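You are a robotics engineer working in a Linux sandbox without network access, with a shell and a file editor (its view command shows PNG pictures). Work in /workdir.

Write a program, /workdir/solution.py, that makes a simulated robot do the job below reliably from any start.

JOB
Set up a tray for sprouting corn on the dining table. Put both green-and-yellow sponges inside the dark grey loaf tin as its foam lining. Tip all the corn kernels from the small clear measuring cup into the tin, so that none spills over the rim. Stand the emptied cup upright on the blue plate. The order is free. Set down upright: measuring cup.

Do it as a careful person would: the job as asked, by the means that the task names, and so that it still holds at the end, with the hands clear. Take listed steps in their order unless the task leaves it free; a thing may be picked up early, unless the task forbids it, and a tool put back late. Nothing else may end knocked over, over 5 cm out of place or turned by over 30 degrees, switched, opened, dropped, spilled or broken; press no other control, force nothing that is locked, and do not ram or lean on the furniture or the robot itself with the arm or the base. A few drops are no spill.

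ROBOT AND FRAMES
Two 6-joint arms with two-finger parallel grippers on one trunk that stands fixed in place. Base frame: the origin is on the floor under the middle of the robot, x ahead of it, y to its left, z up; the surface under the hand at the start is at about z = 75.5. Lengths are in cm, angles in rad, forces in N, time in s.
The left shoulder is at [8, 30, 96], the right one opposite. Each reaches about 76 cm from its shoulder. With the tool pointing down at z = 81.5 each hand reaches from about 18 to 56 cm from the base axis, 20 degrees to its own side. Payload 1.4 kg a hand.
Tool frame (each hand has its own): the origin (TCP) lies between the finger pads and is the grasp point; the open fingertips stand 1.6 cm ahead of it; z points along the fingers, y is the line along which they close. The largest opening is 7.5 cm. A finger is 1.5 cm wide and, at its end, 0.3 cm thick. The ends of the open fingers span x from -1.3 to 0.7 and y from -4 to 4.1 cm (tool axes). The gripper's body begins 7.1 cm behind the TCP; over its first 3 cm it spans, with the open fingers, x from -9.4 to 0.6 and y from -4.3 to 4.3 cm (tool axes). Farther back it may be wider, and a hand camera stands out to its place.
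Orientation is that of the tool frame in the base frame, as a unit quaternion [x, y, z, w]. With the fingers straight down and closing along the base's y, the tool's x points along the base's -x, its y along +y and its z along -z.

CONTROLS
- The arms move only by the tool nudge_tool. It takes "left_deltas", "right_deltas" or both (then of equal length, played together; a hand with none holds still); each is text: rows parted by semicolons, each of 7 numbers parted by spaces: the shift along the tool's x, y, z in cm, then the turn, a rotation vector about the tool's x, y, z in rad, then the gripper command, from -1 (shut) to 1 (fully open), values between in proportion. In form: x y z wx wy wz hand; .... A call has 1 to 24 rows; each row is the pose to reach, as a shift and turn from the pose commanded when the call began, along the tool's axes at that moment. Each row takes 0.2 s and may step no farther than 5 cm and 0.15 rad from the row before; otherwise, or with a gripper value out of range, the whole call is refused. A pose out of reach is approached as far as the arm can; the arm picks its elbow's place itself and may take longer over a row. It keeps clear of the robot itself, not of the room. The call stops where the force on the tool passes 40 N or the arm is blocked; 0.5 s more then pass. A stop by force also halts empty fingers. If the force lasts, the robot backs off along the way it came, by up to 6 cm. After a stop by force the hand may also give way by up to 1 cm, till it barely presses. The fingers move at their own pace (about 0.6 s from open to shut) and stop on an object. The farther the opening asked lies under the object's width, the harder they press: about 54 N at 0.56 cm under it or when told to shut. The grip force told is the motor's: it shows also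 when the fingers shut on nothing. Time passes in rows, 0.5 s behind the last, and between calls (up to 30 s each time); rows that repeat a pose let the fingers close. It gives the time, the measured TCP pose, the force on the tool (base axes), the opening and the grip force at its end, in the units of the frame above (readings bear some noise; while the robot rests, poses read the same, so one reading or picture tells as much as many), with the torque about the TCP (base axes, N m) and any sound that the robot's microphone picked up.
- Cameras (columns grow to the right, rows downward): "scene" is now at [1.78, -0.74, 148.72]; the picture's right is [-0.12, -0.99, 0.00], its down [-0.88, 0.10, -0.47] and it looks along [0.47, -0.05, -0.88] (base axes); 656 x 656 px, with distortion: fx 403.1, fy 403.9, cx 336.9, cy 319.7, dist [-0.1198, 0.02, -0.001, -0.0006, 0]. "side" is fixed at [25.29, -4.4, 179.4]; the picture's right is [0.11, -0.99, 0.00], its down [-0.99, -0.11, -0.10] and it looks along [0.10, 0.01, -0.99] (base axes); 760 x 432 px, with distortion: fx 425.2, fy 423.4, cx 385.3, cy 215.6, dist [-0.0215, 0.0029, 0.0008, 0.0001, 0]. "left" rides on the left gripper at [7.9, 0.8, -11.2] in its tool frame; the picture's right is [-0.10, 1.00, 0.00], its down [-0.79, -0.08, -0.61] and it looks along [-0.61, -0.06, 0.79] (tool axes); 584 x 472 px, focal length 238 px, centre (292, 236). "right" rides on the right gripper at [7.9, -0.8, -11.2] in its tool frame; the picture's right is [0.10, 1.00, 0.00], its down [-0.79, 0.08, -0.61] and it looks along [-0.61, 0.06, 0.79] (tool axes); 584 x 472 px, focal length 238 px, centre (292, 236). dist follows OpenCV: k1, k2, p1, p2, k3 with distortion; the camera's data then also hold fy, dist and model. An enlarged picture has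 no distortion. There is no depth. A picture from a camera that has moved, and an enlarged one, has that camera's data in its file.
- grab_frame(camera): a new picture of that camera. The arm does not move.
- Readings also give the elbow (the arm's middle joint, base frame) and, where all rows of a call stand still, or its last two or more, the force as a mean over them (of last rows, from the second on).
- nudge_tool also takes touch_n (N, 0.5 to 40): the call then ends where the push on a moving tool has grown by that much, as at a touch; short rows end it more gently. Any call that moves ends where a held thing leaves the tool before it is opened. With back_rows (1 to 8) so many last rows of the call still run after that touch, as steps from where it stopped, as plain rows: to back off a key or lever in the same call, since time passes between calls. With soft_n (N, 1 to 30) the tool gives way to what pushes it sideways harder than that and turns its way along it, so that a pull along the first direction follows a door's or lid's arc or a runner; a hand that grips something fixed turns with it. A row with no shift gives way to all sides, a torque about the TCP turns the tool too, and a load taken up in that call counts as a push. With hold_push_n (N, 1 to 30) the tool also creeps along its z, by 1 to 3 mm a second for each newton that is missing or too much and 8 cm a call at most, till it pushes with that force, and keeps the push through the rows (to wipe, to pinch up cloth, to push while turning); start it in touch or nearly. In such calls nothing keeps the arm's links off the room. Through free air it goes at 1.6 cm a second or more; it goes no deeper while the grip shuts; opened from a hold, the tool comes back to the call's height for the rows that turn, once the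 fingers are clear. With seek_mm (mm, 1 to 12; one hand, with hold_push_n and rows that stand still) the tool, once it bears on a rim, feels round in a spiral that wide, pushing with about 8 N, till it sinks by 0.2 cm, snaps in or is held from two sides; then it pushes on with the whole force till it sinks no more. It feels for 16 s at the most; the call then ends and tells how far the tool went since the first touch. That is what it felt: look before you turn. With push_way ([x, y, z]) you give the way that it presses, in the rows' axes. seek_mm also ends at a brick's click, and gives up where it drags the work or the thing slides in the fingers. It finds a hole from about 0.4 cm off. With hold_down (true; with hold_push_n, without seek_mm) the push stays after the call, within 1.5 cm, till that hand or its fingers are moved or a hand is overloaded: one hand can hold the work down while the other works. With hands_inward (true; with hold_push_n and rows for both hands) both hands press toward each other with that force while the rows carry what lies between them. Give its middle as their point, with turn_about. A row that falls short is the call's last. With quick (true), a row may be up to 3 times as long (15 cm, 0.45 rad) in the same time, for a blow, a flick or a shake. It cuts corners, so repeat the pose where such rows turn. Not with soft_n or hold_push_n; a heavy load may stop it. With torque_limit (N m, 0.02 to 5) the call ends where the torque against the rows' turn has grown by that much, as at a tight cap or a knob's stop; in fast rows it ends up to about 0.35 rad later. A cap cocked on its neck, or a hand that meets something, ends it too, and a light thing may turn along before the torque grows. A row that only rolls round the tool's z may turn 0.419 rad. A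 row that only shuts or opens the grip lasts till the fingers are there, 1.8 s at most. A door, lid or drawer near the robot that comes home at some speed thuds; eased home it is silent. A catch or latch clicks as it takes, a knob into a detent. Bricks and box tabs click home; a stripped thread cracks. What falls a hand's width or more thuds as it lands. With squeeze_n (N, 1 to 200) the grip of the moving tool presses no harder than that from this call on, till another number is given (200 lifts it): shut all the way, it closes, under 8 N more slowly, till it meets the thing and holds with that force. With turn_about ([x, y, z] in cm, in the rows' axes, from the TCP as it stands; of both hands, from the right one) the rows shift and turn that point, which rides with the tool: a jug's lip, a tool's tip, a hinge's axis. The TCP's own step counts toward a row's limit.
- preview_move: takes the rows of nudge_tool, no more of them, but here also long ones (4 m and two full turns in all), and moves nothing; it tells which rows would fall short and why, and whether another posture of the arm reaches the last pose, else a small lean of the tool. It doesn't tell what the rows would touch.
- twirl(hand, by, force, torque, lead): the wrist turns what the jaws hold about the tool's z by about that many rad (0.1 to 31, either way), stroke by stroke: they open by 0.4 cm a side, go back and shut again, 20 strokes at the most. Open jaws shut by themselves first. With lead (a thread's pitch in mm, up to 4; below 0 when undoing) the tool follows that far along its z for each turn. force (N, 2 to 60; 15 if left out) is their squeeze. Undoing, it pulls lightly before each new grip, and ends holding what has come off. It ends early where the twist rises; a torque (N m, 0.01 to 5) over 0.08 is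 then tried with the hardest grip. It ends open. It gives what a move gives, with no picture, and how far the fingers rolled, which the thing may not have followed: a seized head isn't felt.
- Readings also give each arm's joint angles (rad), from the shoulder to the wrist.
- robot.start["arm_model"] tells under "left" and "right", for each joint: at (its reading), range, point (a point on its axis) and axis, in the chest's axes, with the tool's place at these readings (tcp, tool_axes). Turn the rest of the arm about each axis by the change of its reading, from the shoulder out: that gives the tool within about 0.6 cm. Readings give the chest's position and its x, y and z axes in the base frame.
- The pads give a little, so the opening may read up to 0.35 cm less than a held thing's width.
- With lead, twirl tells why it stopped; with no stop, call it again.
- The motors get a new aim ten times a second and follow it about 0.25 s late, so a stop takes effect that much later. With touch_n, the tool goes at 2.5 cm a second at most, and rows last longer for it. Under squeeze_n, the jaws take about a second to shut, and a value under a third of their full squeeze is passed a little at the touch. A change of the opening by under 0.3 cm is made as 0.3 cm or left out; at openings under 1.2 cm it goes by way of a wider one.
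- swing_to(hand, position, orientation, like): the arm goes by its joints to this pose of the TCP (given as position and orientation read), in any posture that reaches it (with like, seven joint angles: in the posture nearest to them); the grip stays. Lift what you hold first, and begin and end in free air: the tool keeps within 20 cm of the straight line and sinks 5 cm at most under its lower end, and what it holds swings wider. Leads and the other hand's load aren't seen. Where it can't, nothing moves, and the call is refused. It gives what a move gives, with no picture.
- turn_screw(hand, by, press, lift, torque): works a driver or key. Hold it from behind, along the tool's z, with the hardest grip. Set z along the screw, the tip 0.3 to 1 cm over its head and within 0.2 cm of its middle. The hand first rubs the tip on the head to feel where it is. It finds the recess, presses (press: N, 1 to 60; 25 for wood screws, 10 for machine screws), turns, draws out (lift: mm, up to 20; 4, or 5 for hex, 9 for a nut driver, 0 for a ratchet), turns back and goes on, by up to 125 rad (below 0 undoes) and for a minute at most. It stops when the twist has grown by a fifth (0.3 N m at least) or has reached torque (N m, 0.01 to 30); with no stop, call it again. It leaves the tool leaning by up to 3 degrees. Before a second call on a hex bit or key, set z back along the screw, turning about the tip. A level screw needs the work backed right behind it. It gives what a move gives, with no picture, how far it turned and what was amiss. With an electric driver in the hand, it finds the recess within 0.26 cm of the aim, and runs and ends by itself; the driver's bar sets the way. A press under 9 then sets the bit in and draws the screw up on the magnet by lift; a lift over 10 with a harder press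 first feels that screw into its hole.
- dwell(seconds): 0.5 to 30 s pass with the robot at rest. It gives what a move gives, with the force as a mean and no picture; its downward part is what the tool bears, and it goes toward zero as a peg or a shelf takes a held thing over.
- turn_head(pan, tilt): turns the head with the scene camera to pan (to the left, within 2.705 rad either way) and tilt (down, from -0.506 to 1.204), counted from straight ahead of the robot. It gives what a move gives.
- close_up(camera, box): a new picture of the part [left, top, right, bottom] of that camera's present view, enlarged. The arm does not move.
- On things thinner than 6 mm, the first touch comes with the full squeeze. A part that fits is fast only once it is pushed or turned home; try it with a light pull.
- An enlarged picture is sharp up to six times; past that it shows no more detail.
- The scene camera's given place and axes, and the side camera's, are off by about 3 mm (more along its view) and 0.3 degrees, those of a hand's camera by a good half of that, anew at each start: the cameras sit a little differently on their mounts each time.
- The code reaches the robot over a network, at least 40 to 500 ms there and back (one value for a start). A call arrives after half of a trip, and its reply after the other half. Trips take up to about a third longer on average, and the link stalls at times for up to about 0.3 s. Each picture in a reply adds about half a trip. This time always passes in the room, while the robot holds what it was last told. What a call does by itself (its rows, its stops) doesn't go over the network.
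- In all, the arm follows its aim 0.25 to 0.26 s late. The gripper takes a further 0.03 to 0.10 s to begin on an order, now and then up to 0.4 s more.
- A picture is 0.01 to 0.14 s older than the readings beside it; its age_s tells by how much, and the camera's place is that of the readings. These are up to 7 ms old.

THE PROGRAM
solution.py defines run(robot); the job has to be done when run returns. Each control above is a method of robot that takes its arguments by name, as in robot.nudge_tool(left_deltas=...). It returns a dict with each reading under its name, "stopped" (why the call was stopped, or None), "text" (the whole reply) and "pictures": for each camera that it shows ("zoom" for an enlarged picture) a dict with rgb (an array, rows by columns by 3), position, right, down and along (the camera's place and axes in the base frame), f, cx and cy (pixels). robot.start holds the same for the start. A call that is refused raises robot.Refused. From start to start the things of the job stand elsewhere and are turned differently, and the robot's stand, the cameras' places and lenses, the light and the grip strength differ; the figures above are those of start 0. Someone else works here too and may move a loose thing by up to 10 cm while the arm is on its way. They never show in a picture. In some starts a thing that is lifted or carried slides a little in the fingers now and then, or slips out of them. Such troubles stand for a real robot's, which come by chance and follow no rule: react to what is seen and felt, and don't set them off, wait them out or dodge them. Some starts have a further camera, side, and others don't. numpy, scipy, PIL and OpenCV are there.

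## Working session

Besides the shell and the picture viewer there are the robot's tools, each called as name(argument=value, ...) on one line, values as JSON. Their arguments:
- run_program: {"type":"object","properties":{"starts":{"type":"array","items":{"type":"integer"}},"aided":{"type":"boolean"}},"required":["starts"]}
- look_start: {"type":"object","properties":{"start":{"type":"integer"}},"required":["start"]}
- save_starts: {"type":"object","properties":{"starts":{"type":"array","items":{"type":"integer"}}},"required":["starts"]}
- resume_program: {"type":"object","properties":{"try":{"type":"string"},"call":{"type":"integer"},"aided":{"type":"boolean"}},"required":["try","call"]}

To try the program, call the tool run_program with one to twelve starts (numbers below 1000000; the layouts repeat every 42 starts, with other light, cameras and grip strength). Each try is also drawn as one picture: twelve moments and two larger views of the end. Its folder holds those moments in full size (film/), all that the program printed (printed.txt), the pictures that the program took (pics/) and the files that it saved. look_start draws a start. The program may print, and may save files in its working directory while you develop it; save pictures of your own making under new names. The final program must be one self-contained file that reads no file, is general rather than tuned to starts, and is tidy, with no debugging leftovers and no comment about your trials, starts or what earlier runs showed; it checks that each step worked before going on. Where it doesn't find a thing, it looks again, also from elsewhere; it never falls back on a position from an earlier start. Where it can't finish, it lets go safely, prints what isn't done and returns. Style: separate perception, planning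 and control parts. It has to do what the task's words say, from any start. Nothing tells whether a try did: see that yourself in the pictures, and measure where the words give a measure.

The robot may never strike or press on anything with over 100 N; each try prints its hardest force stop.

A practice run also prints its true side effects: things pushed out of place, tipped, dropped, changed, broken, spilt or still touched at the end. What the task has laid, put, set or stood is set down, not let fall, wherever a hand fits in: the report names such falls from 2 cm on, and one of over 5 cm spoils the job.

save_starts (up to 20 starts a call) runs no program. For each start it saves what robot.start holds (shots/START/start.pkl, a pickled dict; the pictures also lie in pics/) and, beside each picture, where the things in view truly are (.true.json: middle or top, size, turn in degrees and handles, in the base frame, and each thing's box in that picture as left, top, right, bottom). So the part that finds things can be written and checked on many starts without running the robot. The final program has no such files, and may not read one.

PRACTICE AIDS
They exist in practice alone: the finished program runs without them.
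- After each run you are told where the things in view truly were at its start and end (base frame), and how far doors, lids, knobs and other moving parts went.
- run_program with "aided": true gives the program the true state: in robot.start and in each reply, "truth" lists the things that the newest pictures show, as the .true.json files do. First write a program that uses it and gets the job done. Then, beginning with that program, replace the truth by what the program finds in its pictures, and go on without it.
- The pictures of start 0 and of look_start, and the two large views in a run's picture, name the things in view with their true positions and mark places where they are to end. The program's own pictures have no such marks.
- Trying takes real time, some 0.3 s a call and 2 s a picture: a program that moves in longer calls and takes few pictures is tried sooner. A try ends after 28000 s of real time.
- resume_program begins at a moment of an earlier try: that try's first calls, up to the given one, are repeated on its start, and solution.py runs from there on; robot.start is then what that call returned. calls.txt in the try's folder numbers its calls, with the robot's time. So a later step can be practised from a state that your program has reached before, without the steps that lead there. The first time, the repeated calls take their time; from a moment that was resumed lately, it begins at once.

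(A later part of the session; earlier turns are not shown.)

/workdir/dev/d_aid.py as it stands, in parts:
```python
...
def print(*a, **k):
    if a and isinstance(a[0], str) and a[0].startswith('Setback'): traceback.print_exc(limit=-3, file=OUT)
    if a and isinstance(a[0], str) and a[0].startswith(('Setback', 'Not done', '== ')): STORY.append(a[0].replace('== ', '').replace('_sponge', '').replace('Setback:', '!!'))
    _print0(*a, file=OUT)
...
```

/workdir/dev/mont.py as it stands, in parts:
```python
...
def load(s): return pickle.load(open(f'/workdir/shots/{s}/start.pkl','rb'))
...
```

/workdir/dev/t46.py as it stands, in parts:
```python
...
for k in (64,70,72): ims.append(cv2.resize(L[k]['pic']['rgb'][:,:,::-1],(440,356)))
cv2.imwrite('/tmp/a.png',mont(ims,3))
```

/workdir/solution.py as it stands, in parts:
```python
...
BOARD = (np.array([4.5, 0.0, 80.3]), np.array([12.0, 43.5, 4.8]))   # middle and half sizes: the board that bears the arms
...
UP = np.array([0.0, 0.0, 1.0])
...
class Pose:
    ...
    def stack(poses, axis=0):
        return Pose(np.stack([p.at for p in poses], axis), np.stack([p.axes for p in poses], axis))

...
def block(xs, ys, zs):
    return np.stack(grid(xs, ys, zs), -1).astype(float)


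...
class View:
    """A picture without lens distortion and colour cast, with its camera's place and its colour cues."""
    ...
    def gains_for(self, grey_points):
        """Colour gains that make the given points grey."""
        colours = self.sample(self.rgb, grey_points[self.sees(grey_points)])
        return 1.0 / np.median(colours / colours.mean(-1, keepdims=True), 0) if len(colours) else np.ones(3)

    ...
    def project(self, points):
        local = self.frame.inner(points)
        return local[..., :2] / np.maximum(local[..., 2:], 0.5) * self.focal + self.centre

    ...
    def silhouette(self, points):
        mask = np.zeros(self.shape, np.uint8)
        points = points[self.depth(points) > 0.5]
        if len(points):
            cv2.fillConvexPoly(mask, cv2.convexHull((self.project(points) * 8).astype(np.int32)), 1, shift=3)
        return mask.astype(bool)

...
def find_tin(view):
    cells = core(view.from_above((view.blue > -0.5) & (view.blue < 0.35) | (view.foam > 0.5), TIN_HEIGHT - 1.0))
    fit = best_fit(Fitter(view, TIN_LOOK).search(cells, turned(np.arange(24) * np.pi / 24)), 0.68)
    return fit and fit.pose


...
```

```bash
cd /workdir/dev; sed -n '300,425p;470,582p' s2_see.py
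```

```text
    """Pixels where the tin's rim or outside may hide a sponge."""
    walls = view.silhouette(tin.outer(TIN_BODY)) & ~grown(view.silhouette(tin.outer(TIN_OPENING)), -1)
    return walls & (view.foam < 0.3)


def foam_cells(view, height, hidden=False):
    return grown(view.from_above((view.foam > 0.5) & (view.red < 0.4) & ~np.asarray(hidden), height), 2)


def find_sponge(view, world, region, hidden):
    """The pose of a further sponge that shows best over a region of the plan, or None. Its z axis faces the camera."""
    fitters, found = [Fitter(view, look, hidden) for look in SPONGE_LOOKS], [(0.4, None)]
    for tilt, toll in SPONGE_TILTS:
        height, leaning = half_height(tilt), np.abs(tilt[2]).max() < 0.99
        cells = foam_cells(view, height, hidden) & region
        if found[-1][0] > 0.85 - toll or not cells.any():
            break
        stances = turned(np.arange(24 if toll else 12) * np.pi / 12, height, tilt)
        stances = [s for s in stances if s.moved(PLAN[cells].mean(0)).inner(view.frame.at)[2] > -5.0]
        for fitter in fitters:
            for fit in fitter.search(cells, stances):
                inside = world.tin is not None and world.in_tin(fit.pose)
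                if inside or leaning:
                    fit = fitter.fit(view.lifted(fit.pose, TIN_FLOOR * inside), [0.5, 0.5, 0.3, 0.12, 0.12, 0.1])
                if inside or not leaning or not lies_flat(fit.pose) and world.sponge_gap(fit.pose) < 1.5:
                    found.append((fit.quality - toll, fit.pose))
        found.sort(key=lambda item: item[0])
    return found[-1][1]


def with_sponges(world, view, region):
    """The world with the sponges that it lacks and that show over a region of the plan."""
    hidden = np.zeros(view.shape, bool) if world.tin is None else tin_walls(view, world.tin)
    while len(world.sponges) < 2:
        for sponge in world.sponges:
            hidden |= grown(view.silhouette(sponge.outer(SPONGE_BODY)), 1)
        sponge = find_sponge(view, world, region, hidden)
        if sponge is None or any(np.linalg.norm(sponge.at - other.at) < 3.0 for other in world.sponges):
            break
        world = replace(world, sponges=world.sponges + (sponge,))
    return world


def cup_candidates(view, world, top):
    """Poses of things that look like the upright cup, on the table's top or on the plate, best first."""
    hidden = np.zeros(view.shape, bool) if world.tin is None else view.silhouette(world.tin.outer(TIN_BODY))
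    cells = view.from_above((view.cues["grey"] > -1.2) & (view.foam < 0.45) & ~grown(hidden, 2), CUP_HEIGHT / 2)
    fits = Fitter(view, CUP_LOOK).search(grown(grown(cells, -1), 1) & grown(top, -3), turned([0.0]))
    return [view.lifted(fit.pose, PLATE_FLOOR * world.on_plate(fit.pose)) for fit in fits if fit.quality > 0.55]


def corn_area(view, cup):
    """How many square cm of corn show in the cup on the blue plate."""
    inside = view.silhouette(cup.outer(solid(circle(CUP_FOOT, 0.2), circle(CUP_FOOT, 2.5))))
    return (inside & (view.blue < -0.15)).sum() * (view.depth(cup.at) / view.focal[0]) ** 2


def find_top(view, world):
    """The plan cells of the table's top: all that lies between the things and the smooth wood round them."""
    things = world.things_distance(PLAN + UP) < 1.0
    slope = np.hypot(*np.gradient(cv2.GaussianBlur(view.light, (0, 0), 1.2)))
    rough, light = view.sample(cv2.blur(slope, (5, 5)), PLAN), view.sample(view.light, PLAN)
    near = grown(things, 8) & ~grown(things, 3)
    wood = view.from_above(view.blue < -0.5, 0.0) & (np.abs(light - np.median(light[near])) < 0.5)
    wood &= rough < 2.5 * np.quantile(rough[near], 0.3)
    parts = [patch for patch in patches(grown(wood, -1), 30) if (patch & near).any() or patch.sum() > 250]
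    return filled(np.logical_or.reduce([things] + [grown(patch, 2) for patch in parts]))


def find_clutter(view, known, top):
    """How high other things stand on each plan cell: a pale wooden stand, and what is narrow and not brown."""
    plain = np.median(view.sample(view.light, PLAN[top]))
    wood = (view.light > plain + 0.7) & (view.foam > 0.0) & (view.blue < -0.3) & (view.red < 0.4) & ~known
    heights = np.zeros(top.shape)
    stands = patches(grown(grown(view.from_above(wood, STAND_HEIGHT) & grown(top, -3), -3), 3), 200)
    if stands:
        centre, radius = cv2.minEnclosingCircle(PLAN[max(stands, key=np.sum)][:, :2].astype(np.float32))
        heights[np.linalg.norm(PLAN[..., :2] - centre, axis=-1) < radius] = STAND_HEIGHT
    cloth = grown(grown((view.red > 0.6) & (view.light > plain + 0.6), -1), 6)
    unknown = known | cloth | view.hidden | ~view.silhouette(PLAN[grown(top, -3) & ~grown(top, -5)])
    width = int(9.0 * view.focal[0] / np.median(view.depth(PLAN[top])))
    odd = cv2.morphologyEx(np.where(unknown, 2.0, view.blue), cv2.MORPH_TOPHAT, np.ones((width, width))) > 0.25
    odd &= (view.blue > -0.75) & (view.foam < 0.08)
    if heights.any():
        stand = view.silhouette(PLAN[grown(heights > 0, -1)] + STAND_HEIGHT * UP)
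        odd |= stand & ((view.light < plain + 0.5) | (view.blue > np.median(view.blue[stand]) + 0.25))
    odd = np.logical_or.reduce([odd & ~unknown] + [filled(patch) for patch in patches(grown(grown(odd & ~unknown, -1), 3), 80)])
    levels = heights[..., None] + np.arange(0.5, 10.0)
    tall = np.cumprod(view.sample(odd, PLAN[:, :, None] + levels[..., None] * UP) > 0.5, -1).sum(-1)
    return np.minimum(heights + np.where(tall > 3, tall, 0), 10.0)


def map_table(view, world):
    """The world with its fields of the table's top and of the clutter on it."""
    bodies = [(world.tin, TIN_BODY), (world.plate, PLATE_BODY), (world.cup, CUP_BODY)] + [(s, SPONGE_BODY) for s in world.sponges]
    known = grown(np.logical_or.reduce([view.silhouette(pose.outer(body)) for pose, body in bodies if pose is not None]), 3)
    top = find_top(view, world)
    solids = find_clutter(view, known, top)[..., None] > np.arange(20.0)
    solids[0, 0, 0] = True
    return replace(world, top=Field(ndimage.distance_transform_edt(top), PLAN[0, 0, :2]),
                   clutter=Field(ndimage.distance_transform_edt(~solids) - 0.7, PLAN[0, 0]))


@dataclass
class Sighting:
    """A thing as a hand camera shows it. The hand is not quite where it is read, so the thing seems shifted and tilted."""
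    known: Pose
    seen: Pose
    tool: Pose
    leeway: float = 4.0       # the largest shift that is put down to the camera's error

    @property
    def tilt(self):
        return Rotation.from_rotvec(np.cross(UP, self.seen.axes @ self.known.axes.T @ UP)).as_matrix()

    @property
    def upright(self):
        """The thing's pose without the seeming tilt."""
        return Pose(self.tool.at + (self.seen.at - self.tool.at) @ self.tilt, self.tilt.T @ self.seen.axes)

    @property
    def moved(self):
        turn = Rotation.from_matrix(self.upright.axes @ self.known.axes.T).magnitude()
        return max(np.linalg.norm((self.upright.at - self.known.at)[:2]), turn / deg(4.5)) > self.leeway

    def seen_from(self, tool):

    # ---- from afar ----

    def add_missing(self, world, view):
        """The world with the things that it lacks and a head view shows."""
        world = replace(world, tin=world.tin or find_tin(view), plate=world.plate or find_plate(view))
        if not (world.tin or world.plate):
            return world
        top = find_top(view, world)
        for candidate in cup_candidates(view, world, top)[:3] if world.cup is None else ():
            close = self.close_view(view, candidate.at + CUP_HEIGHT / 2 * UP)
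            fit = Fitter(close, NEAR_CUP_LOOK).fit(candidate, [0.3, 0.3, 0, 0, 0, 0])
            if fit.quality > (0.5 if world.on_plate(fit.pose) else 0.76):
                world = replace(world, cup=fit.pose, corn=corn_area(close, fit.pose) > 0.1)
                break
        for cells in sorted(patches(foam_cells(view, SPONGE[2]) & grown(top, 5), 25), key=np.sum, reverse=True)[:3]:
            if len(world.sponges) < 2:
                world = with_sponges(world, self.close_view(view, PLAN[cells].mean(0) + 2.0 * UP, 150), grown(cells, 2))
        return world

    def survey(self, lining):
        """All things on the table. Where some are not found, the head looks from other angles too.

        `lining` are the poses in the tin's frame of sponges that lie under the corn.
        """
        view = self.head_view()
        tin = find_tin(view)
        world = self.add_missing(World(tin, sponges=tuple(tin @ sponge for sponge in lining if tin)), view)
        pan, tilt = self.head
        if world.missing():
            for turn, nod in ((0.4, -0.3), (-0.4, -0.3)):
                if world.missing():
                    self.robot.turn_head(pan=pan + turn, tilt=tilt + nod)
                    world = self.add_missing(world, self.head_view())
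            self.robot.turn_head(pan=pan, tilt=tilt)
        return map_table(view, world) if world.tin is not None else world

    def sponges_round(self, arm, world):
        """The world with the sponges in a hand camera's sight, placed by their position relative to the tin."""
        view = self.hand_view(arm)
        fit = Fitter(view, TIN_LOOK).fit(world.tin, self.HAND_ERROR, Pose(arm.tool.at))
        if fit.support < 0.5:
            return world
        view.frame = world.tin @ fit.pose.inv() @ view.frame
        return with_sponges(world, view, world.top(PLAN) > 0)

    # ---- from close by ----

    def sight(self, arm, looks, known, last, spread, load=None):
        """A sighting of a thing near where it is known or was last seen to be, past the points of a load; or None."""
        view = self.hand_view(arm)
        view.hide_load(arm.tool, load)

        def search(guess, doubt, starts):
            fits = [Fitter(view, look).fit(guess, doubt, Pose(arm.tool.at), starts) for look in looks]
            return max(fits, key=lambda fit: fit.quality)

        fit = search(known, spread, 5) if last is None else search(last.seen_from(arm.tool), 0.45 * spread, 5)
        if fit.support < 0.75:
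            wide = search(search(known, self.FAR_OFF * spread, 12).pose, spread, 5)
            fit = wide if wide.quality > fit.quality + 0.1 else fit
        return Sighting(known, fit.pose, arm.tool) if fit.support > 0.55 and fit.quality > 0.3 else None

    def sponge(self, arm, known, last=None):
        facing = [1, 1, np.sign(known.inner(arm.tool.outer(HAND_CAMERA[None])[0])[2])]
        looks = [[(model * facing, cue) for model, cue in look] for look in SPONGE_LOOKS]
        return self.sight(arm, looks, known, last, self.HAND_ERROR)

    def cup(self, arm, known, last=None):
        return self.sight(arm, [NEAR_CUP_LOOK], known, last, self.HAND_ERROR * self.ROUND)

    def whereabouts(self, arm, load, look, known, turns):
        """Where the head camera shows a large thing that may have been moved and turned, or None if the arm hides it."""
        view = self.head_view()
        view.hide_load(arm.tool, load)
        fitter, nearby = Fitter(view, look), np.linalg.norm(PLAN - known.at, axis=-1) < 12.0
        fits = [fitter.fit(known, [0.4, 0.4, 0, 0, 0, 0.03])] + fitter.search(nearby, turned(known.yaw + turns))
        fit = best_fit([fit for fit in fits if fit.support > 0.75], 0.4)
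        return fit and fit.pose

    def under_load(self, arm, load, look, known, place, last, spread):
        """A sighting of a thing that the head camera shows at `place`: by the hand camera, unless it has been moved."""
        afar = place and Sighting(known, place, arm.tool, leeway=1.5)
        if afar and afar.moved:
            return afar
        near = self.sight(arm, [look], known, last, spread, load)
        return near if near and not (afar and near.moved) else last or afar

    def tin(self, arm, load, known, last=None):
        place = self.whereabouts(arm, load, TIN_LOOK, known, deg(np.arange(-24, 25, 6)))
        return self.under_load(arm, load, NEAR_TIN_LOOK, known, place, last, self.HAND_ERROR)

    def plate(self, arm, load, known, last=None):
        place = self.whereabouts(arm, load, PLATE_LOOK, known, np.zeros(1))
        place = place and Pose(place.at, known.axes)
        return self.under_load(arm, load, PLATE_LOOK, known, place, last, self.HAND_ERROR * self.ROUND)

    def held_sponge(self, arm, held):
        """The pose in the hand of a held sponge, or None. Only the strip between the fingers keeps its shape."""
        view, guess = self.hand_view(arm), arm.tool @ held.moved(self.PINCHED)
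        aside = ~view.silhouette(guess.outer(block([-7, 8], [-1.3, 1.3], [-4, 3])))
        fit = best_fit([Fitter(view, look, aside).fit(guess, self.SPONGE_SLIP, arm.tool, 3) for look in SPONGE_LOOKS], 0.2)
        return fit and (arm.tool.inv() @ fit.pose).moved(-self.PINCHED)

    def sponge_in_hand(self, arm, held):
        view = self.hand_view(arm)
        return view.cues["foam"][view.silhouette((arm.tool @ held).outer(SPONGE_BODY)) & ~view.hidden].mean() > 0.7

    def held_cup(self, arm, held):
        """The pose in the hand of the held cup: the given one, unless another fits the picture clearly better."""
        fitter = Fitter(self.hand_view(arm), HELD_CUP_LOOK)
        kept, slid = (fitter.fit(arm.tool @ held, share * self.CUP_SLIP, arm.tool, 8) for share in (0.25, 1.0))
        return arm.tool.inv() @ slid.pose if slid.support > max(kept.support + 0.25, 0.76) else held
```

run_program(starts=[300,301,302,303,304,305,306,307,308,309,310,311])

```text
start 300: the program ran to its end; ended at 306 s after 162 calls; force stops 0; side effects: none; picture: runs/050_start300/film.png
truly, at the start (base frame, cm): sponge middle [42.8, 8.0, 77.1]; loaf tin middle [57.3, 2.1, 79.0], turned -135.0 degrees; sponge middle [75.8, 22.2, 77.1]; measuring beaker middle [52.2, -16.5, 79.3], turned -59.0 degrees; side plate middle [29.0, -6.6, 76.6], turned 53.0 degrees; salt shaker middle [59.3, -24.9, 81.5], turned -135.0 degrees; pepper shaker middle [62.9, -28.5, 81.5], turned -135.0 degrees; serving turntable middle [68.6, -19.1, 77.7], turned to -0.0 degrees (shut 0.0, open 360.0)
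truly, at the end (base frame, cm): sponge middle [54.2, -1.0, 78.0]; loaf tin middle [57.3, 2.1, 79.0], turned -135.0 degrees; sponge middle [60.2, 5.0, 78.1]; measuring beaker middle [29.3, -7.3, 79.8], turned 20.0 degrees; side plate middle [29.0, -6.6, 76.6], turned 53.0 degrees
truly, parts that move: serving turntable turns from 0 (shut) to 360 (open) degrees: -0 at the start, -0 to -0 on the way, -0 at the end

start 301: the program ran to its end; ended at 235 s after 171 calls; force stops 0; side effects: none; picture: runs/050_start301/film.png
truly, at the start (base frame, cm): sponge middle [28.4, 29.1, 77.1]; loaf tin middle [44.0, 37.0, 79.0], turned -90.0 degrees; sponge middle [53.0, 58.4, 77.1]; measuring beaker middle [53.6, 17.8, 79.3], turned -24.0 degrees; side plate middle [32.0, 11.0, 76.6], turned -90.0 degrees; salt shaker middle [64.5, 19.3, 81.5], turned -90.0 degrees; serving turntable middle [67.0, 30.0, 77.7], turned to -0.0 degrees (shut 0.0, open 360.0); pepper shaker middle [69.7, 19.3, 81.5], turned -90.0 degrees; juice glass middle [55.0, 70.0, 80.0], turned -90.0 degrees
truly, at the end (base frame, cm): sponge middle [44.0, 41.6, 78.1]; loaf tin middle [44.0, 37.0, 79.0], turned -90.0 degrees; sponge middle [44.0, 32.8, 78.1]; measuring beaker middle [32.3, 10.7, 79.8], turned -149.0 degrees; side plate middle [32.0, 11.0, 76.6], turned -90.0 degrees
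truly, parts that move: serving turntable turns from 0 (shut) to 360 (open) degrees: -0 at the start, -0 to -0 on the way, -0 at the end
Setback: the fingers did not get round a sponge.

start 302: the program ran to its end; ended at 233 s after 146 calls; force stops 0; side effects: none; picture: runs/050_start302/film.png
truly, at the start (base frame, cm): sponge middle [44.3, 0.7, 77.1]; loaf tin middle [57.3, -4.9, 79.0], turned -135.0 degrees; sponge middle [72.6, 12.1, 77.1]; measuring beaker middle [51.3, -25.2, 79.3], turned -172.0 degrees; side plate middle [29.4, -15.4, 76.6], turned -152.0 degrees; salt shaker middle [59.3, -32.0, 81.5], turned -135.0 degrees; pepper shaker middle [62.9, -35.6, 81.5], turned -135.0 degrees; serving turntable middle [68.6, -26.2, 77.7], turned to -0.0 degrees (shut 0.0, open 360.0)
truly, at the end (base frame, cm): sponge middle [54.7, -7.6, 78.1]; loaf tin middle [57.3, -4.9, 79.0], turned -135.0 degrees; sponge middle [61.0, -1.3, 78.1]; measuring beaker middle [29.2, -15.2, 79.8], turned -157.0 degrees; side plate middle [29.4, -15.4, 76.6], turned -152.0 degrees
truly, parts that move: serving turntable turns from 0 (shut) to 360 (open) degrees: -0 at the start, -0 to -0 on the way, -0 at the end

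start 303: the program ran to its end; ended at 205 s after 149 calls; force stops 0; side effects: none; picture: runs/050_start303/film.png
truly, at the start (base frame, cm): sponge middle [31.4, 32.7, 77.1]; loaf tin middle [49.0, 37.0, 79.0], turned -90.0 degrees; sponge middle [60.6, 59.5, 77.1]; measuring beaker middle [53.4, 19.4, 79.3], turned 12.0 degrees; side plate middle [36.3, 10.0, 76.6], turned 69.0 degrees; salt shaker middle [69.5, 19.3, 81.5], turned -90.0 degrees; serving turntable middle [72.0, 30.0, 77.7], turned to -0.0 degrees (shut 0.0, open 360.0); pepper shaker middle [74.7, 19.3, 81.5], turned -90.0 degrees
truly, at the end (base frame, cm): sponge middle [49.0, 41.7, 78.1]; loaf tin middle [49.0, 37.0, 79.0], turned -90.0 degrees; sponge middle [49.0, 32.7, 78.1]; measuring beaker middle [37.0, 10.0, 79.8], turned 18.0 degrees; side plate middle [36.3, 10.0, 76.6], turned 69.0 degrees
truly, parts that move: serving turntable turns from 0 (shut) to 360 (open) degrees: -0 at the start, -0 to -0 on the way, -0 at the end

start 304: the program ran to its end; ended at 243 s after 161 calls; force stops 0; side effects: none; picture: runs/050_start304/film.png
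truly, at the start (base frame, cm): sponge middle [48.7, 6.2, 77.1]; loaf tin middle [57.3, -4.9, 79.0], turned -135.0 degrees; sponge middle [73.1, 9.9, 77.1]; measuring beaker middle [46.0, -20.9, 79.3], turned -157.0 degrees; side plate middle [30.4, -14.8, 76.6], turned -135.0 degrees; salt shaker middle [59.3, -32.0, 81.5], turned -135.0 degrees; pepper shaker middle [62.9, -35.6, 81.5], turned -135.0 degrees; serving turntable middle [68.6, -26.2, 77.7], turned to -0.0 degrees (shut 0.0, open 360.0)
truly, at the end (base frame, cm): sponge middle [60.7, -1.5, 78.1]; loaf tin middle [57.3, -5.0, 79.0], turned -135.0 degrees; sponge middle [54.8, -7.4, 78.0]; measuring beaker middle [29.9, -15.3, 79.8], turned -165.0 degrees; side plate middle [30.4, -14.8, 76.6], turned -135.0 degrees
truly, parts that move: serving turntable turns from 0 (shut) to 360 (open) degrees: -0 at the start, -0 to -0 on the way, -0 at the end

start 305: the program ran to its end; ended at 216 s after 135 calls; force stops 0; side effects: none; picture: runs/050_start305/film.png
truly, at the start (base frame, cm): sponge middle [26.5, 44.6, 77.1]; loaf tin middle [44.0, 42.0, 79.0], turned -90.0 degrees; sponge middle [47.6, 62.4, 77.1]; measuring beaker middle [50.9, 23.2, 79.3], turned 131.0 degrees; side plate middle [30.1, 15.3, 76.6], turned 176.0 degrees; salt shaker middle [64.5, 24.3, 81.5], turned -90.0 degrees; serving turntable middle [67.0, 35.0, 77.7], turned to -0.0 degrees (shut 0.0, open 360.0); pepper shaker middle [69.7, 24.3, 81.5], turned -90.0 degrees
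truly, at the end (base frame, cm): sponge middle [36.9, 44.4, 78.1]; loaf tin middle [36.8, 39.6, 79.0], turned -90.0 degrees; sponge middle [36.8, 35.4, 78.1]; measuring beaker middle [30.1, 14.9, 79.8], turned 0.0 degrees; side plate middle [30.1, 15.3, 76.6], turned 175.0 degrees
truly, parts that move: serving turntable turns from 0 (shut) to 360 (open) degrees: -0 at the start, -0 to -0 on the way, -0 at the end

start 306: the program ran to its end; ended at 250 s after 169 calls; force stops 0; side effects: none; picture: runs/050_start306/film.png
truly, at the start (base frame, cm): sponge middle [45.6, 5.7, 77.1]; loaf tin middle [57.3, -4.9, 79.0], turned -135.0 degrees; sponge middle [77.1, 15.2, 77.1]; measuring beaker middle [48.1, -21.4, 79.3], turned 84.0 degrees; side plate middle [30.3, -15.5, 76.6], turned 57.0 degrees; salt shaker middle [59.3, -32.0, 81.5], turned -135.0 degrees; pepper shaker middle [62.9, -35.6, 81.5], turned -135.0 degrees; serving turntable middle [68.6, -26.2, 77.7], turned to -0.0 degrees (shut 0.0, open 360.0)
truly, at the end (base frame, cm): sponge middle [54.2, -8.1, 78.1]; loaf tin middle [57.3, -5.0, 79.0], turned -135.0 degrees; sponge middle [61.1, -1.1, 78.1]; measuring beaker middle [30.7, -15.1, 79.8], turned 85.0 degrees; side plate middle [30.3, -15.5, 76.6], turned 57.0 degrees
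truly, parts that move: serving turntable turns from 0 (shut) to 360 (open) degrees: -0 at the start, -0 to -0 on the way, -0 at the end

start 307: the program ran to its end; ended at 218 s after 144 calls; force stops 0; side effects: none; picture: runs/050_start307/film.png
truly, at the start (base frame, cm): sponge middle [30.6, 40.3, 77.1]; loaf tin middle [44.0, 37.0, 79.0], turned -90.0 degrees; sponge middle [53.7, 59.7, 77.1]; measuring beaker middle [48.9, 18.5, 79.3], turned 136.0 degrees; side plate middle [31.2, 9.8, 76.6], turned 78.0 degrees; salt shaker middle [64.5, 19.3, 81.5], turned -90.0 degrees; serving turntable middle [67.0, 30.0, 77.7], turned to -0.0 degrees (shut 0.0, open 360.0); pepper shaker middle [69.7, 19.3, 81.5], turned -90.0 degrees; juice glass middle [55.0, 70.0, 80.0], turned -90.0 degrees
truly, at the end (base frame, cm): sponge middle [44.0, 41.6, 78.0]; loaf tin middle [44.0, 37.0, 79.0], turned -90.0 degrees; sponge middle [44.0, 32.8, 78.1]; measuring beaker middle [31.1, 9.9, 79.8], turned 32.0 degrees; side plate middle [31.2, 9.8, 76.6], turned 78.0 degrees
truly, parts that move: serving turntable turns from 0 (shut) to 360 (open) degrees: -0 at the start, -0 to -0 on the way, -0 at the end

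start 308: the program ran to its end; ended at 181 s after 128 calls; force stops 0; side effects: none; picture: runs/050_start308/film.png
truly, at the start (base frame, cm): sponge middle [26.9, 33.2, 77.1]; loaf tin middle [46.3, 44.1, 79.0], turned -87.0 degrees; sponge middle [48.8, 64.7, 77.1]; measuring beaker middle [49.7, 23.1, 79.3], turned -84.0 degrees; side plate middle [31.8, 14.7, 76.6], turned 13.0 degrees; salt shaker middle [64.5, 24.3, 81.5], turned -90.0 degrees; serving turntable middle [67.0, 35.0, 77.7], turned to -0.0 degrees (shut 0.0, open 360.0); pepper shaker middle [69.7, 24.3, 81.5], turned -90.0 degrees
truly, at the end (base frame, cm): sponge middle [46.0, 48.9, 78.0]; loaf tin middle [46.3, 44.1, 79.0], turned -87.0 degrees; sponge middle [46.5, 40.4, 78.1]; measuring beaker middle [31.9, 14.4, 79.8], turned -146.0 degrees; side plate middle [31.8, 14.7, 76.6], turned 13.0 degrees
truly, parts that move: serving turntable turns from 0 (shut) to 360 (open) degrees: -0 at the start, -0 to -0 on the way, -0 at the end

start 309: the program ran to its end; ended at 209 s after 131 calls; force stops 0; side effects: none; picture: runs/050_start309/film.png
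truly, at the start (base frame, cm): sponge middle [34.6, 2.9, 77.1]; loaf tin middle [55.4, -2.3, 79.0], turned -141.0 degrees; sponge middle [68.9, 14.3, 77.1]; measuring beaker middle [48.0, -21.1, 79.3], turned 28.0 degrees; side plate middle [24.8, -10.1, 76.6], turned 45.0 degrees; salt shaker middle [55.7, -28.5, 81.5], turned -135.0 degrees; pepper shaker middle [59.4, -32.1, 81.5], turned -135.0 degrees; serving turntable middle [65.1, -22.6, 77.7], turned to -0.0 degrees (shut 0.0, open 360.0)
truly, at the end (base frame, cm): sponge middle [51.9, -5.2, 78.1]; loaf tin middle [55.4, -2.4, 79.0], turned -141.0 degrees; sponge middle [59.3, 0.8, 78.0]; measuring beaker middle [24.9, -9.6, 79.8], turned 59.0 degrees; side plate middle [24.8, -10.1, 76.6], turned 45.0 degrees
truly, parts that move: serving turntable turns from 0 (shut) to 360 (open) degrees: -0 at the start, -0 to -0 on the way, -0 at the end

start 310: the program ran to its end; ended at 158 s after 123 calls; force stops 0; side effects: none; picture: runs/050_start310/film.png
truly, at the start (base frame, cm): sponge middle [28.4, 34.2, 77.1]; loaf tin middle [44.0, 37.0, 79.0], turned -90.0 degrees; sponge middle [47.8, 61.4, 77.1]; measuring beaker middle [47.8, 19.0, 79.3], turned 142.0 degrees; side plate middle [30.8, 11.4, 76.6], turned -106.0 degrees; salt shaker middle [64.5, 19.3, 81.5], turned -90.0 degrees; serving turntable middle [67.0, 30.0, 77.7], turned to -0.0 degrees (shut 0.0, open 360.0); pepper shaker middle [69.7, 19.3, 81.5], turned -90.0 degrees; juice glass middle [55.0, 70.0, 80.0], turned -90.0 degrees
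truly, at the end (base frame, cm): sponge middle [44.0, 41.6, 78.0]; loaf tin middle [44.0, 37.0, 79.0], turned -90.0 degrees; sponge middle [44.0, 33.3, 78.1]; measuring beaker middle [30.7, 10.5, 79.8], turned 30.0 degrees; side plate middle [30.8, 11.4, 76.6], turned -106.0 degrees
truly, parts that move: serving turntable turns from 0 (shut) to 360 (open) degrees: -0 at the start, -0 to -0 on the way, -0 at the end

start 311: the program ran to its end; ended at 251 s after 167 calls; force stops 0; side effects: none; picture: runs/050_start311/film.png
truly, at the start (base frame, cm): sponge middle [47.4, 3.0, 77.1]; loaf tin middle [60.9, -4.7, 79.0], turned 52.0 degrees; sponge middle [73.7, 13.3, 77.1]; measuring beaker middle [50.9, -25.2, 79.3], turned -86.0 degrees; side plate middle [29.9, -11.5, 76.6], turned -141.0 degrees; salt shaker middle [59.3, -32.0, 81.5], turned -135.0 degrees; pepper shaker middle [62.9, -35.6, 81.5], turned -135.0 degrees; serving turntable middle [68.6, -26.2, 77.7], turned to -0.0 degrees (shut 0.0, open 360.0)
truly, at the end (base frame, cm): sponge middle [58.1, -8.0, 78.1]; loaf tin middle [60.9, -4.7, 79.0], turned 51.0 degrees; sponge middle [63.2, -1.7, 78.1]; measuring beaker middle [29.5, -11.7, 79.8], turned -72.0 degrees; side plate middle [29.9, -11.5, 76.6], turned -141.0 degrees
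truly, parts that move: serving turntable turns from 0 (shut) to 360 (open) degrees: -0 at the start, -0 to -0 on the way, -0 at the end
```

View /workdir/runs/050_start305/film.png

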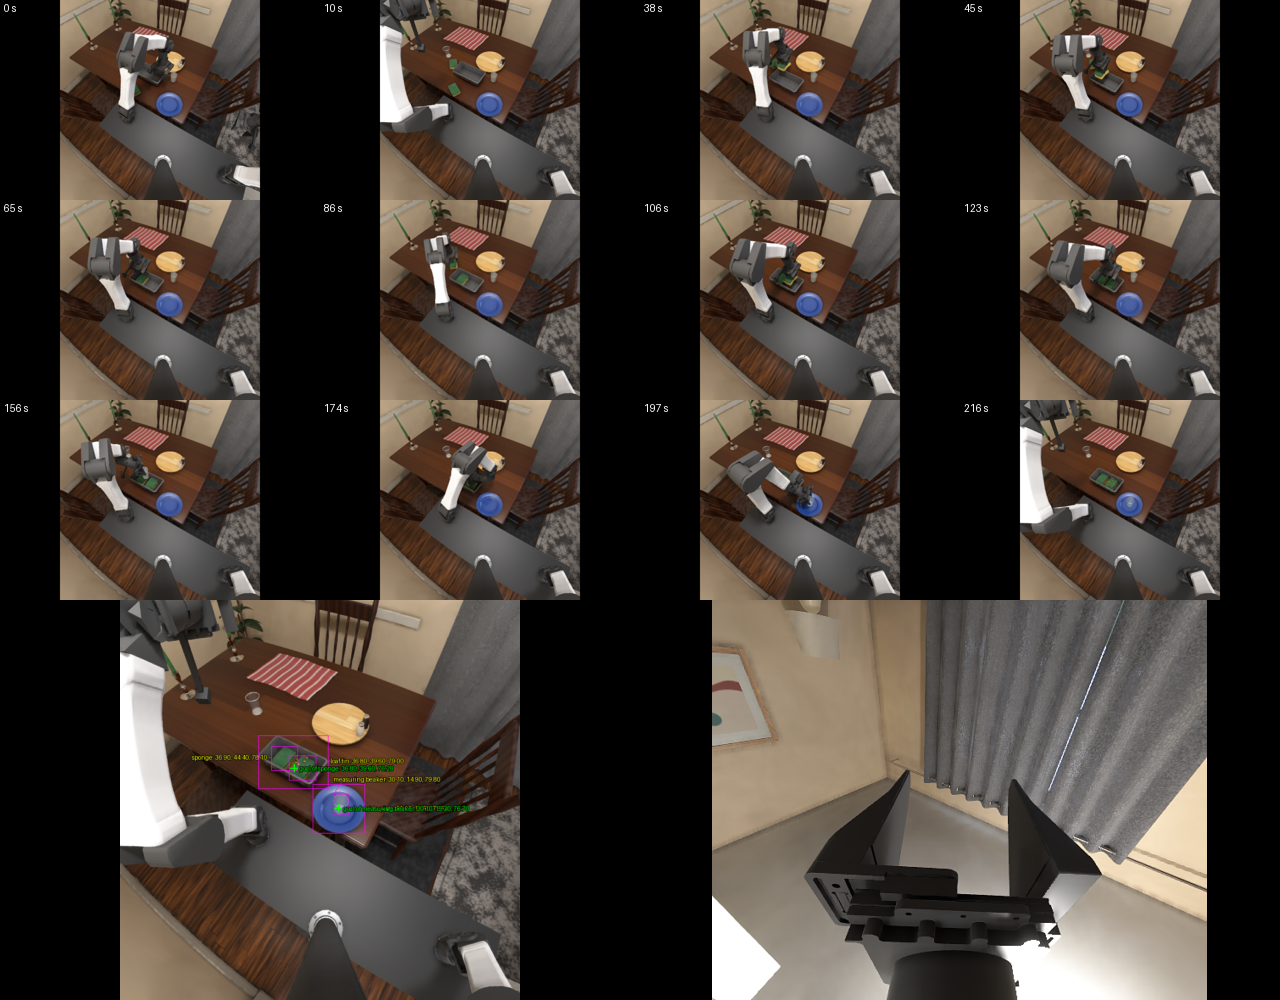

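```bash
cd /workdir/runs/050_start305; ls . film; ls pics | tail -12; ls pics | wc -l; tail -8 calls.txt | cut -c1-150; python3 -c "
from PIL import Image; import glob
for f in sorted(glob.glob('film/*')): 
    if f.endswith(('png','jpg')): print(f, Image.open(f).size)" | tail -4
```

```text
.:
calls.txt
film
film.png
pics
printed.txt
solution.py

film:
00_0s.png
01_10s.png
02_38s.png
03_45s.png
04_65s.png
05_86s.png
06_106s.png
07_123s.png
08_156s.png
09_174s.png
10_197s.png
11_216s.png
140_scene.json
140_scene.png
141_left.json
141_left.png
143_scene.json
143_scene.png
144_left.json
144_left.png
154_scene.json
154_scene.png
155_zoom.json
155_zoom.png
140
128 202.6 s nudge_tool
129 204.1 s nudge_tool
130 205.4 s nudge_tool
131 207.6 s nudge_tool
132 213.3 s nudge_tool
133 214.5 s nudge_tool
134 214.8 s grab_frame
135 215.7 s close_up
film/08_156s.png (640, 400)
film/09_174s.png (640, 400)
film/10_197s.png (640, 400)
film/11_216s.png (640, 400)
```

```bash
cd /workdir/dev; cat > endm.py <<'EOF'
import sys,glob,json,re
sys.path.insert(0,'/workdir')
import numpy as np, cv2
from solution import View, find_tin, UP
tiles=[]
for d in sorted(glob.glob(f'/workdir/runs/{sys.argv[1]}_start*')):
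    sc=sorted(glob.glob(d+'/pics/*_scene.png')); zs=sorted(glob.glob(d+'/pics/*_zoom.png'))
    f=sc[-1]; j=json.load(open(f[:-3]+'json')); rgb=cv2.imread(f)[...,::-1].copy(); j['rgb']=rgb
    v=View(j); 
    import solution as S
    v=View(j,v.gains_for(S.block(np.arange(4,14),np.arange(-18,19,2),[85.1])))
    v.hidden|=v.silhouette(S.block(*np.stack([S.BOARD[0]-S.BOARD[1],S.BOARD[0]+S.BOARD[1]],-1)))
    tin=find_tin(v)
    lens=np.array([[j['f'],0,j['cx']-.5],[0,j.get('fy') or j['f'],j['cy']-.5],[0,0,1]])
    und=cv2.undistort(rgb,lens,np.array(j['dist'],float))
    c=v.project(tin.at+3*UP) if tin else np.array([330,300]); h=85
    t=cv2.resize(cv2.getRectSubPix(und,(2*h,2*h),tuple(map(float,c))),(330,330),interpolation=cv2.INTER_CUBIC)
    z=cv2.imread(zs[-1])[...,::-1]; n=z.shape[0]; z=cv2.resize(z[n//2-n//5:n//2+n//5,n//2-n//6:n//2+n//6],(150,180),interpolation=cv2.INTER_AREA)
    t=np.concatenate([t,np.concatenate([z,np.zeros((150,150,3),np.uint8)])],1)
    t=(255*(t/255.)**0.8).astype(np.uint8)
    cv2.putText(t,d.split('start')[-1],(345,260),0,1.0,(255,255,255),2); tiles.append(t)
while len(tiles)%3: tiles.append(0*tiles[0])
cv2.imwrite('/tmp/a.png',np.concatenate([np.concatenate(tiles[i:i+3],1) for i in range(0,len(tiles),3)])[...,::-1])
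EOF
python3 endm.py 050
```

```text
(no output)
```

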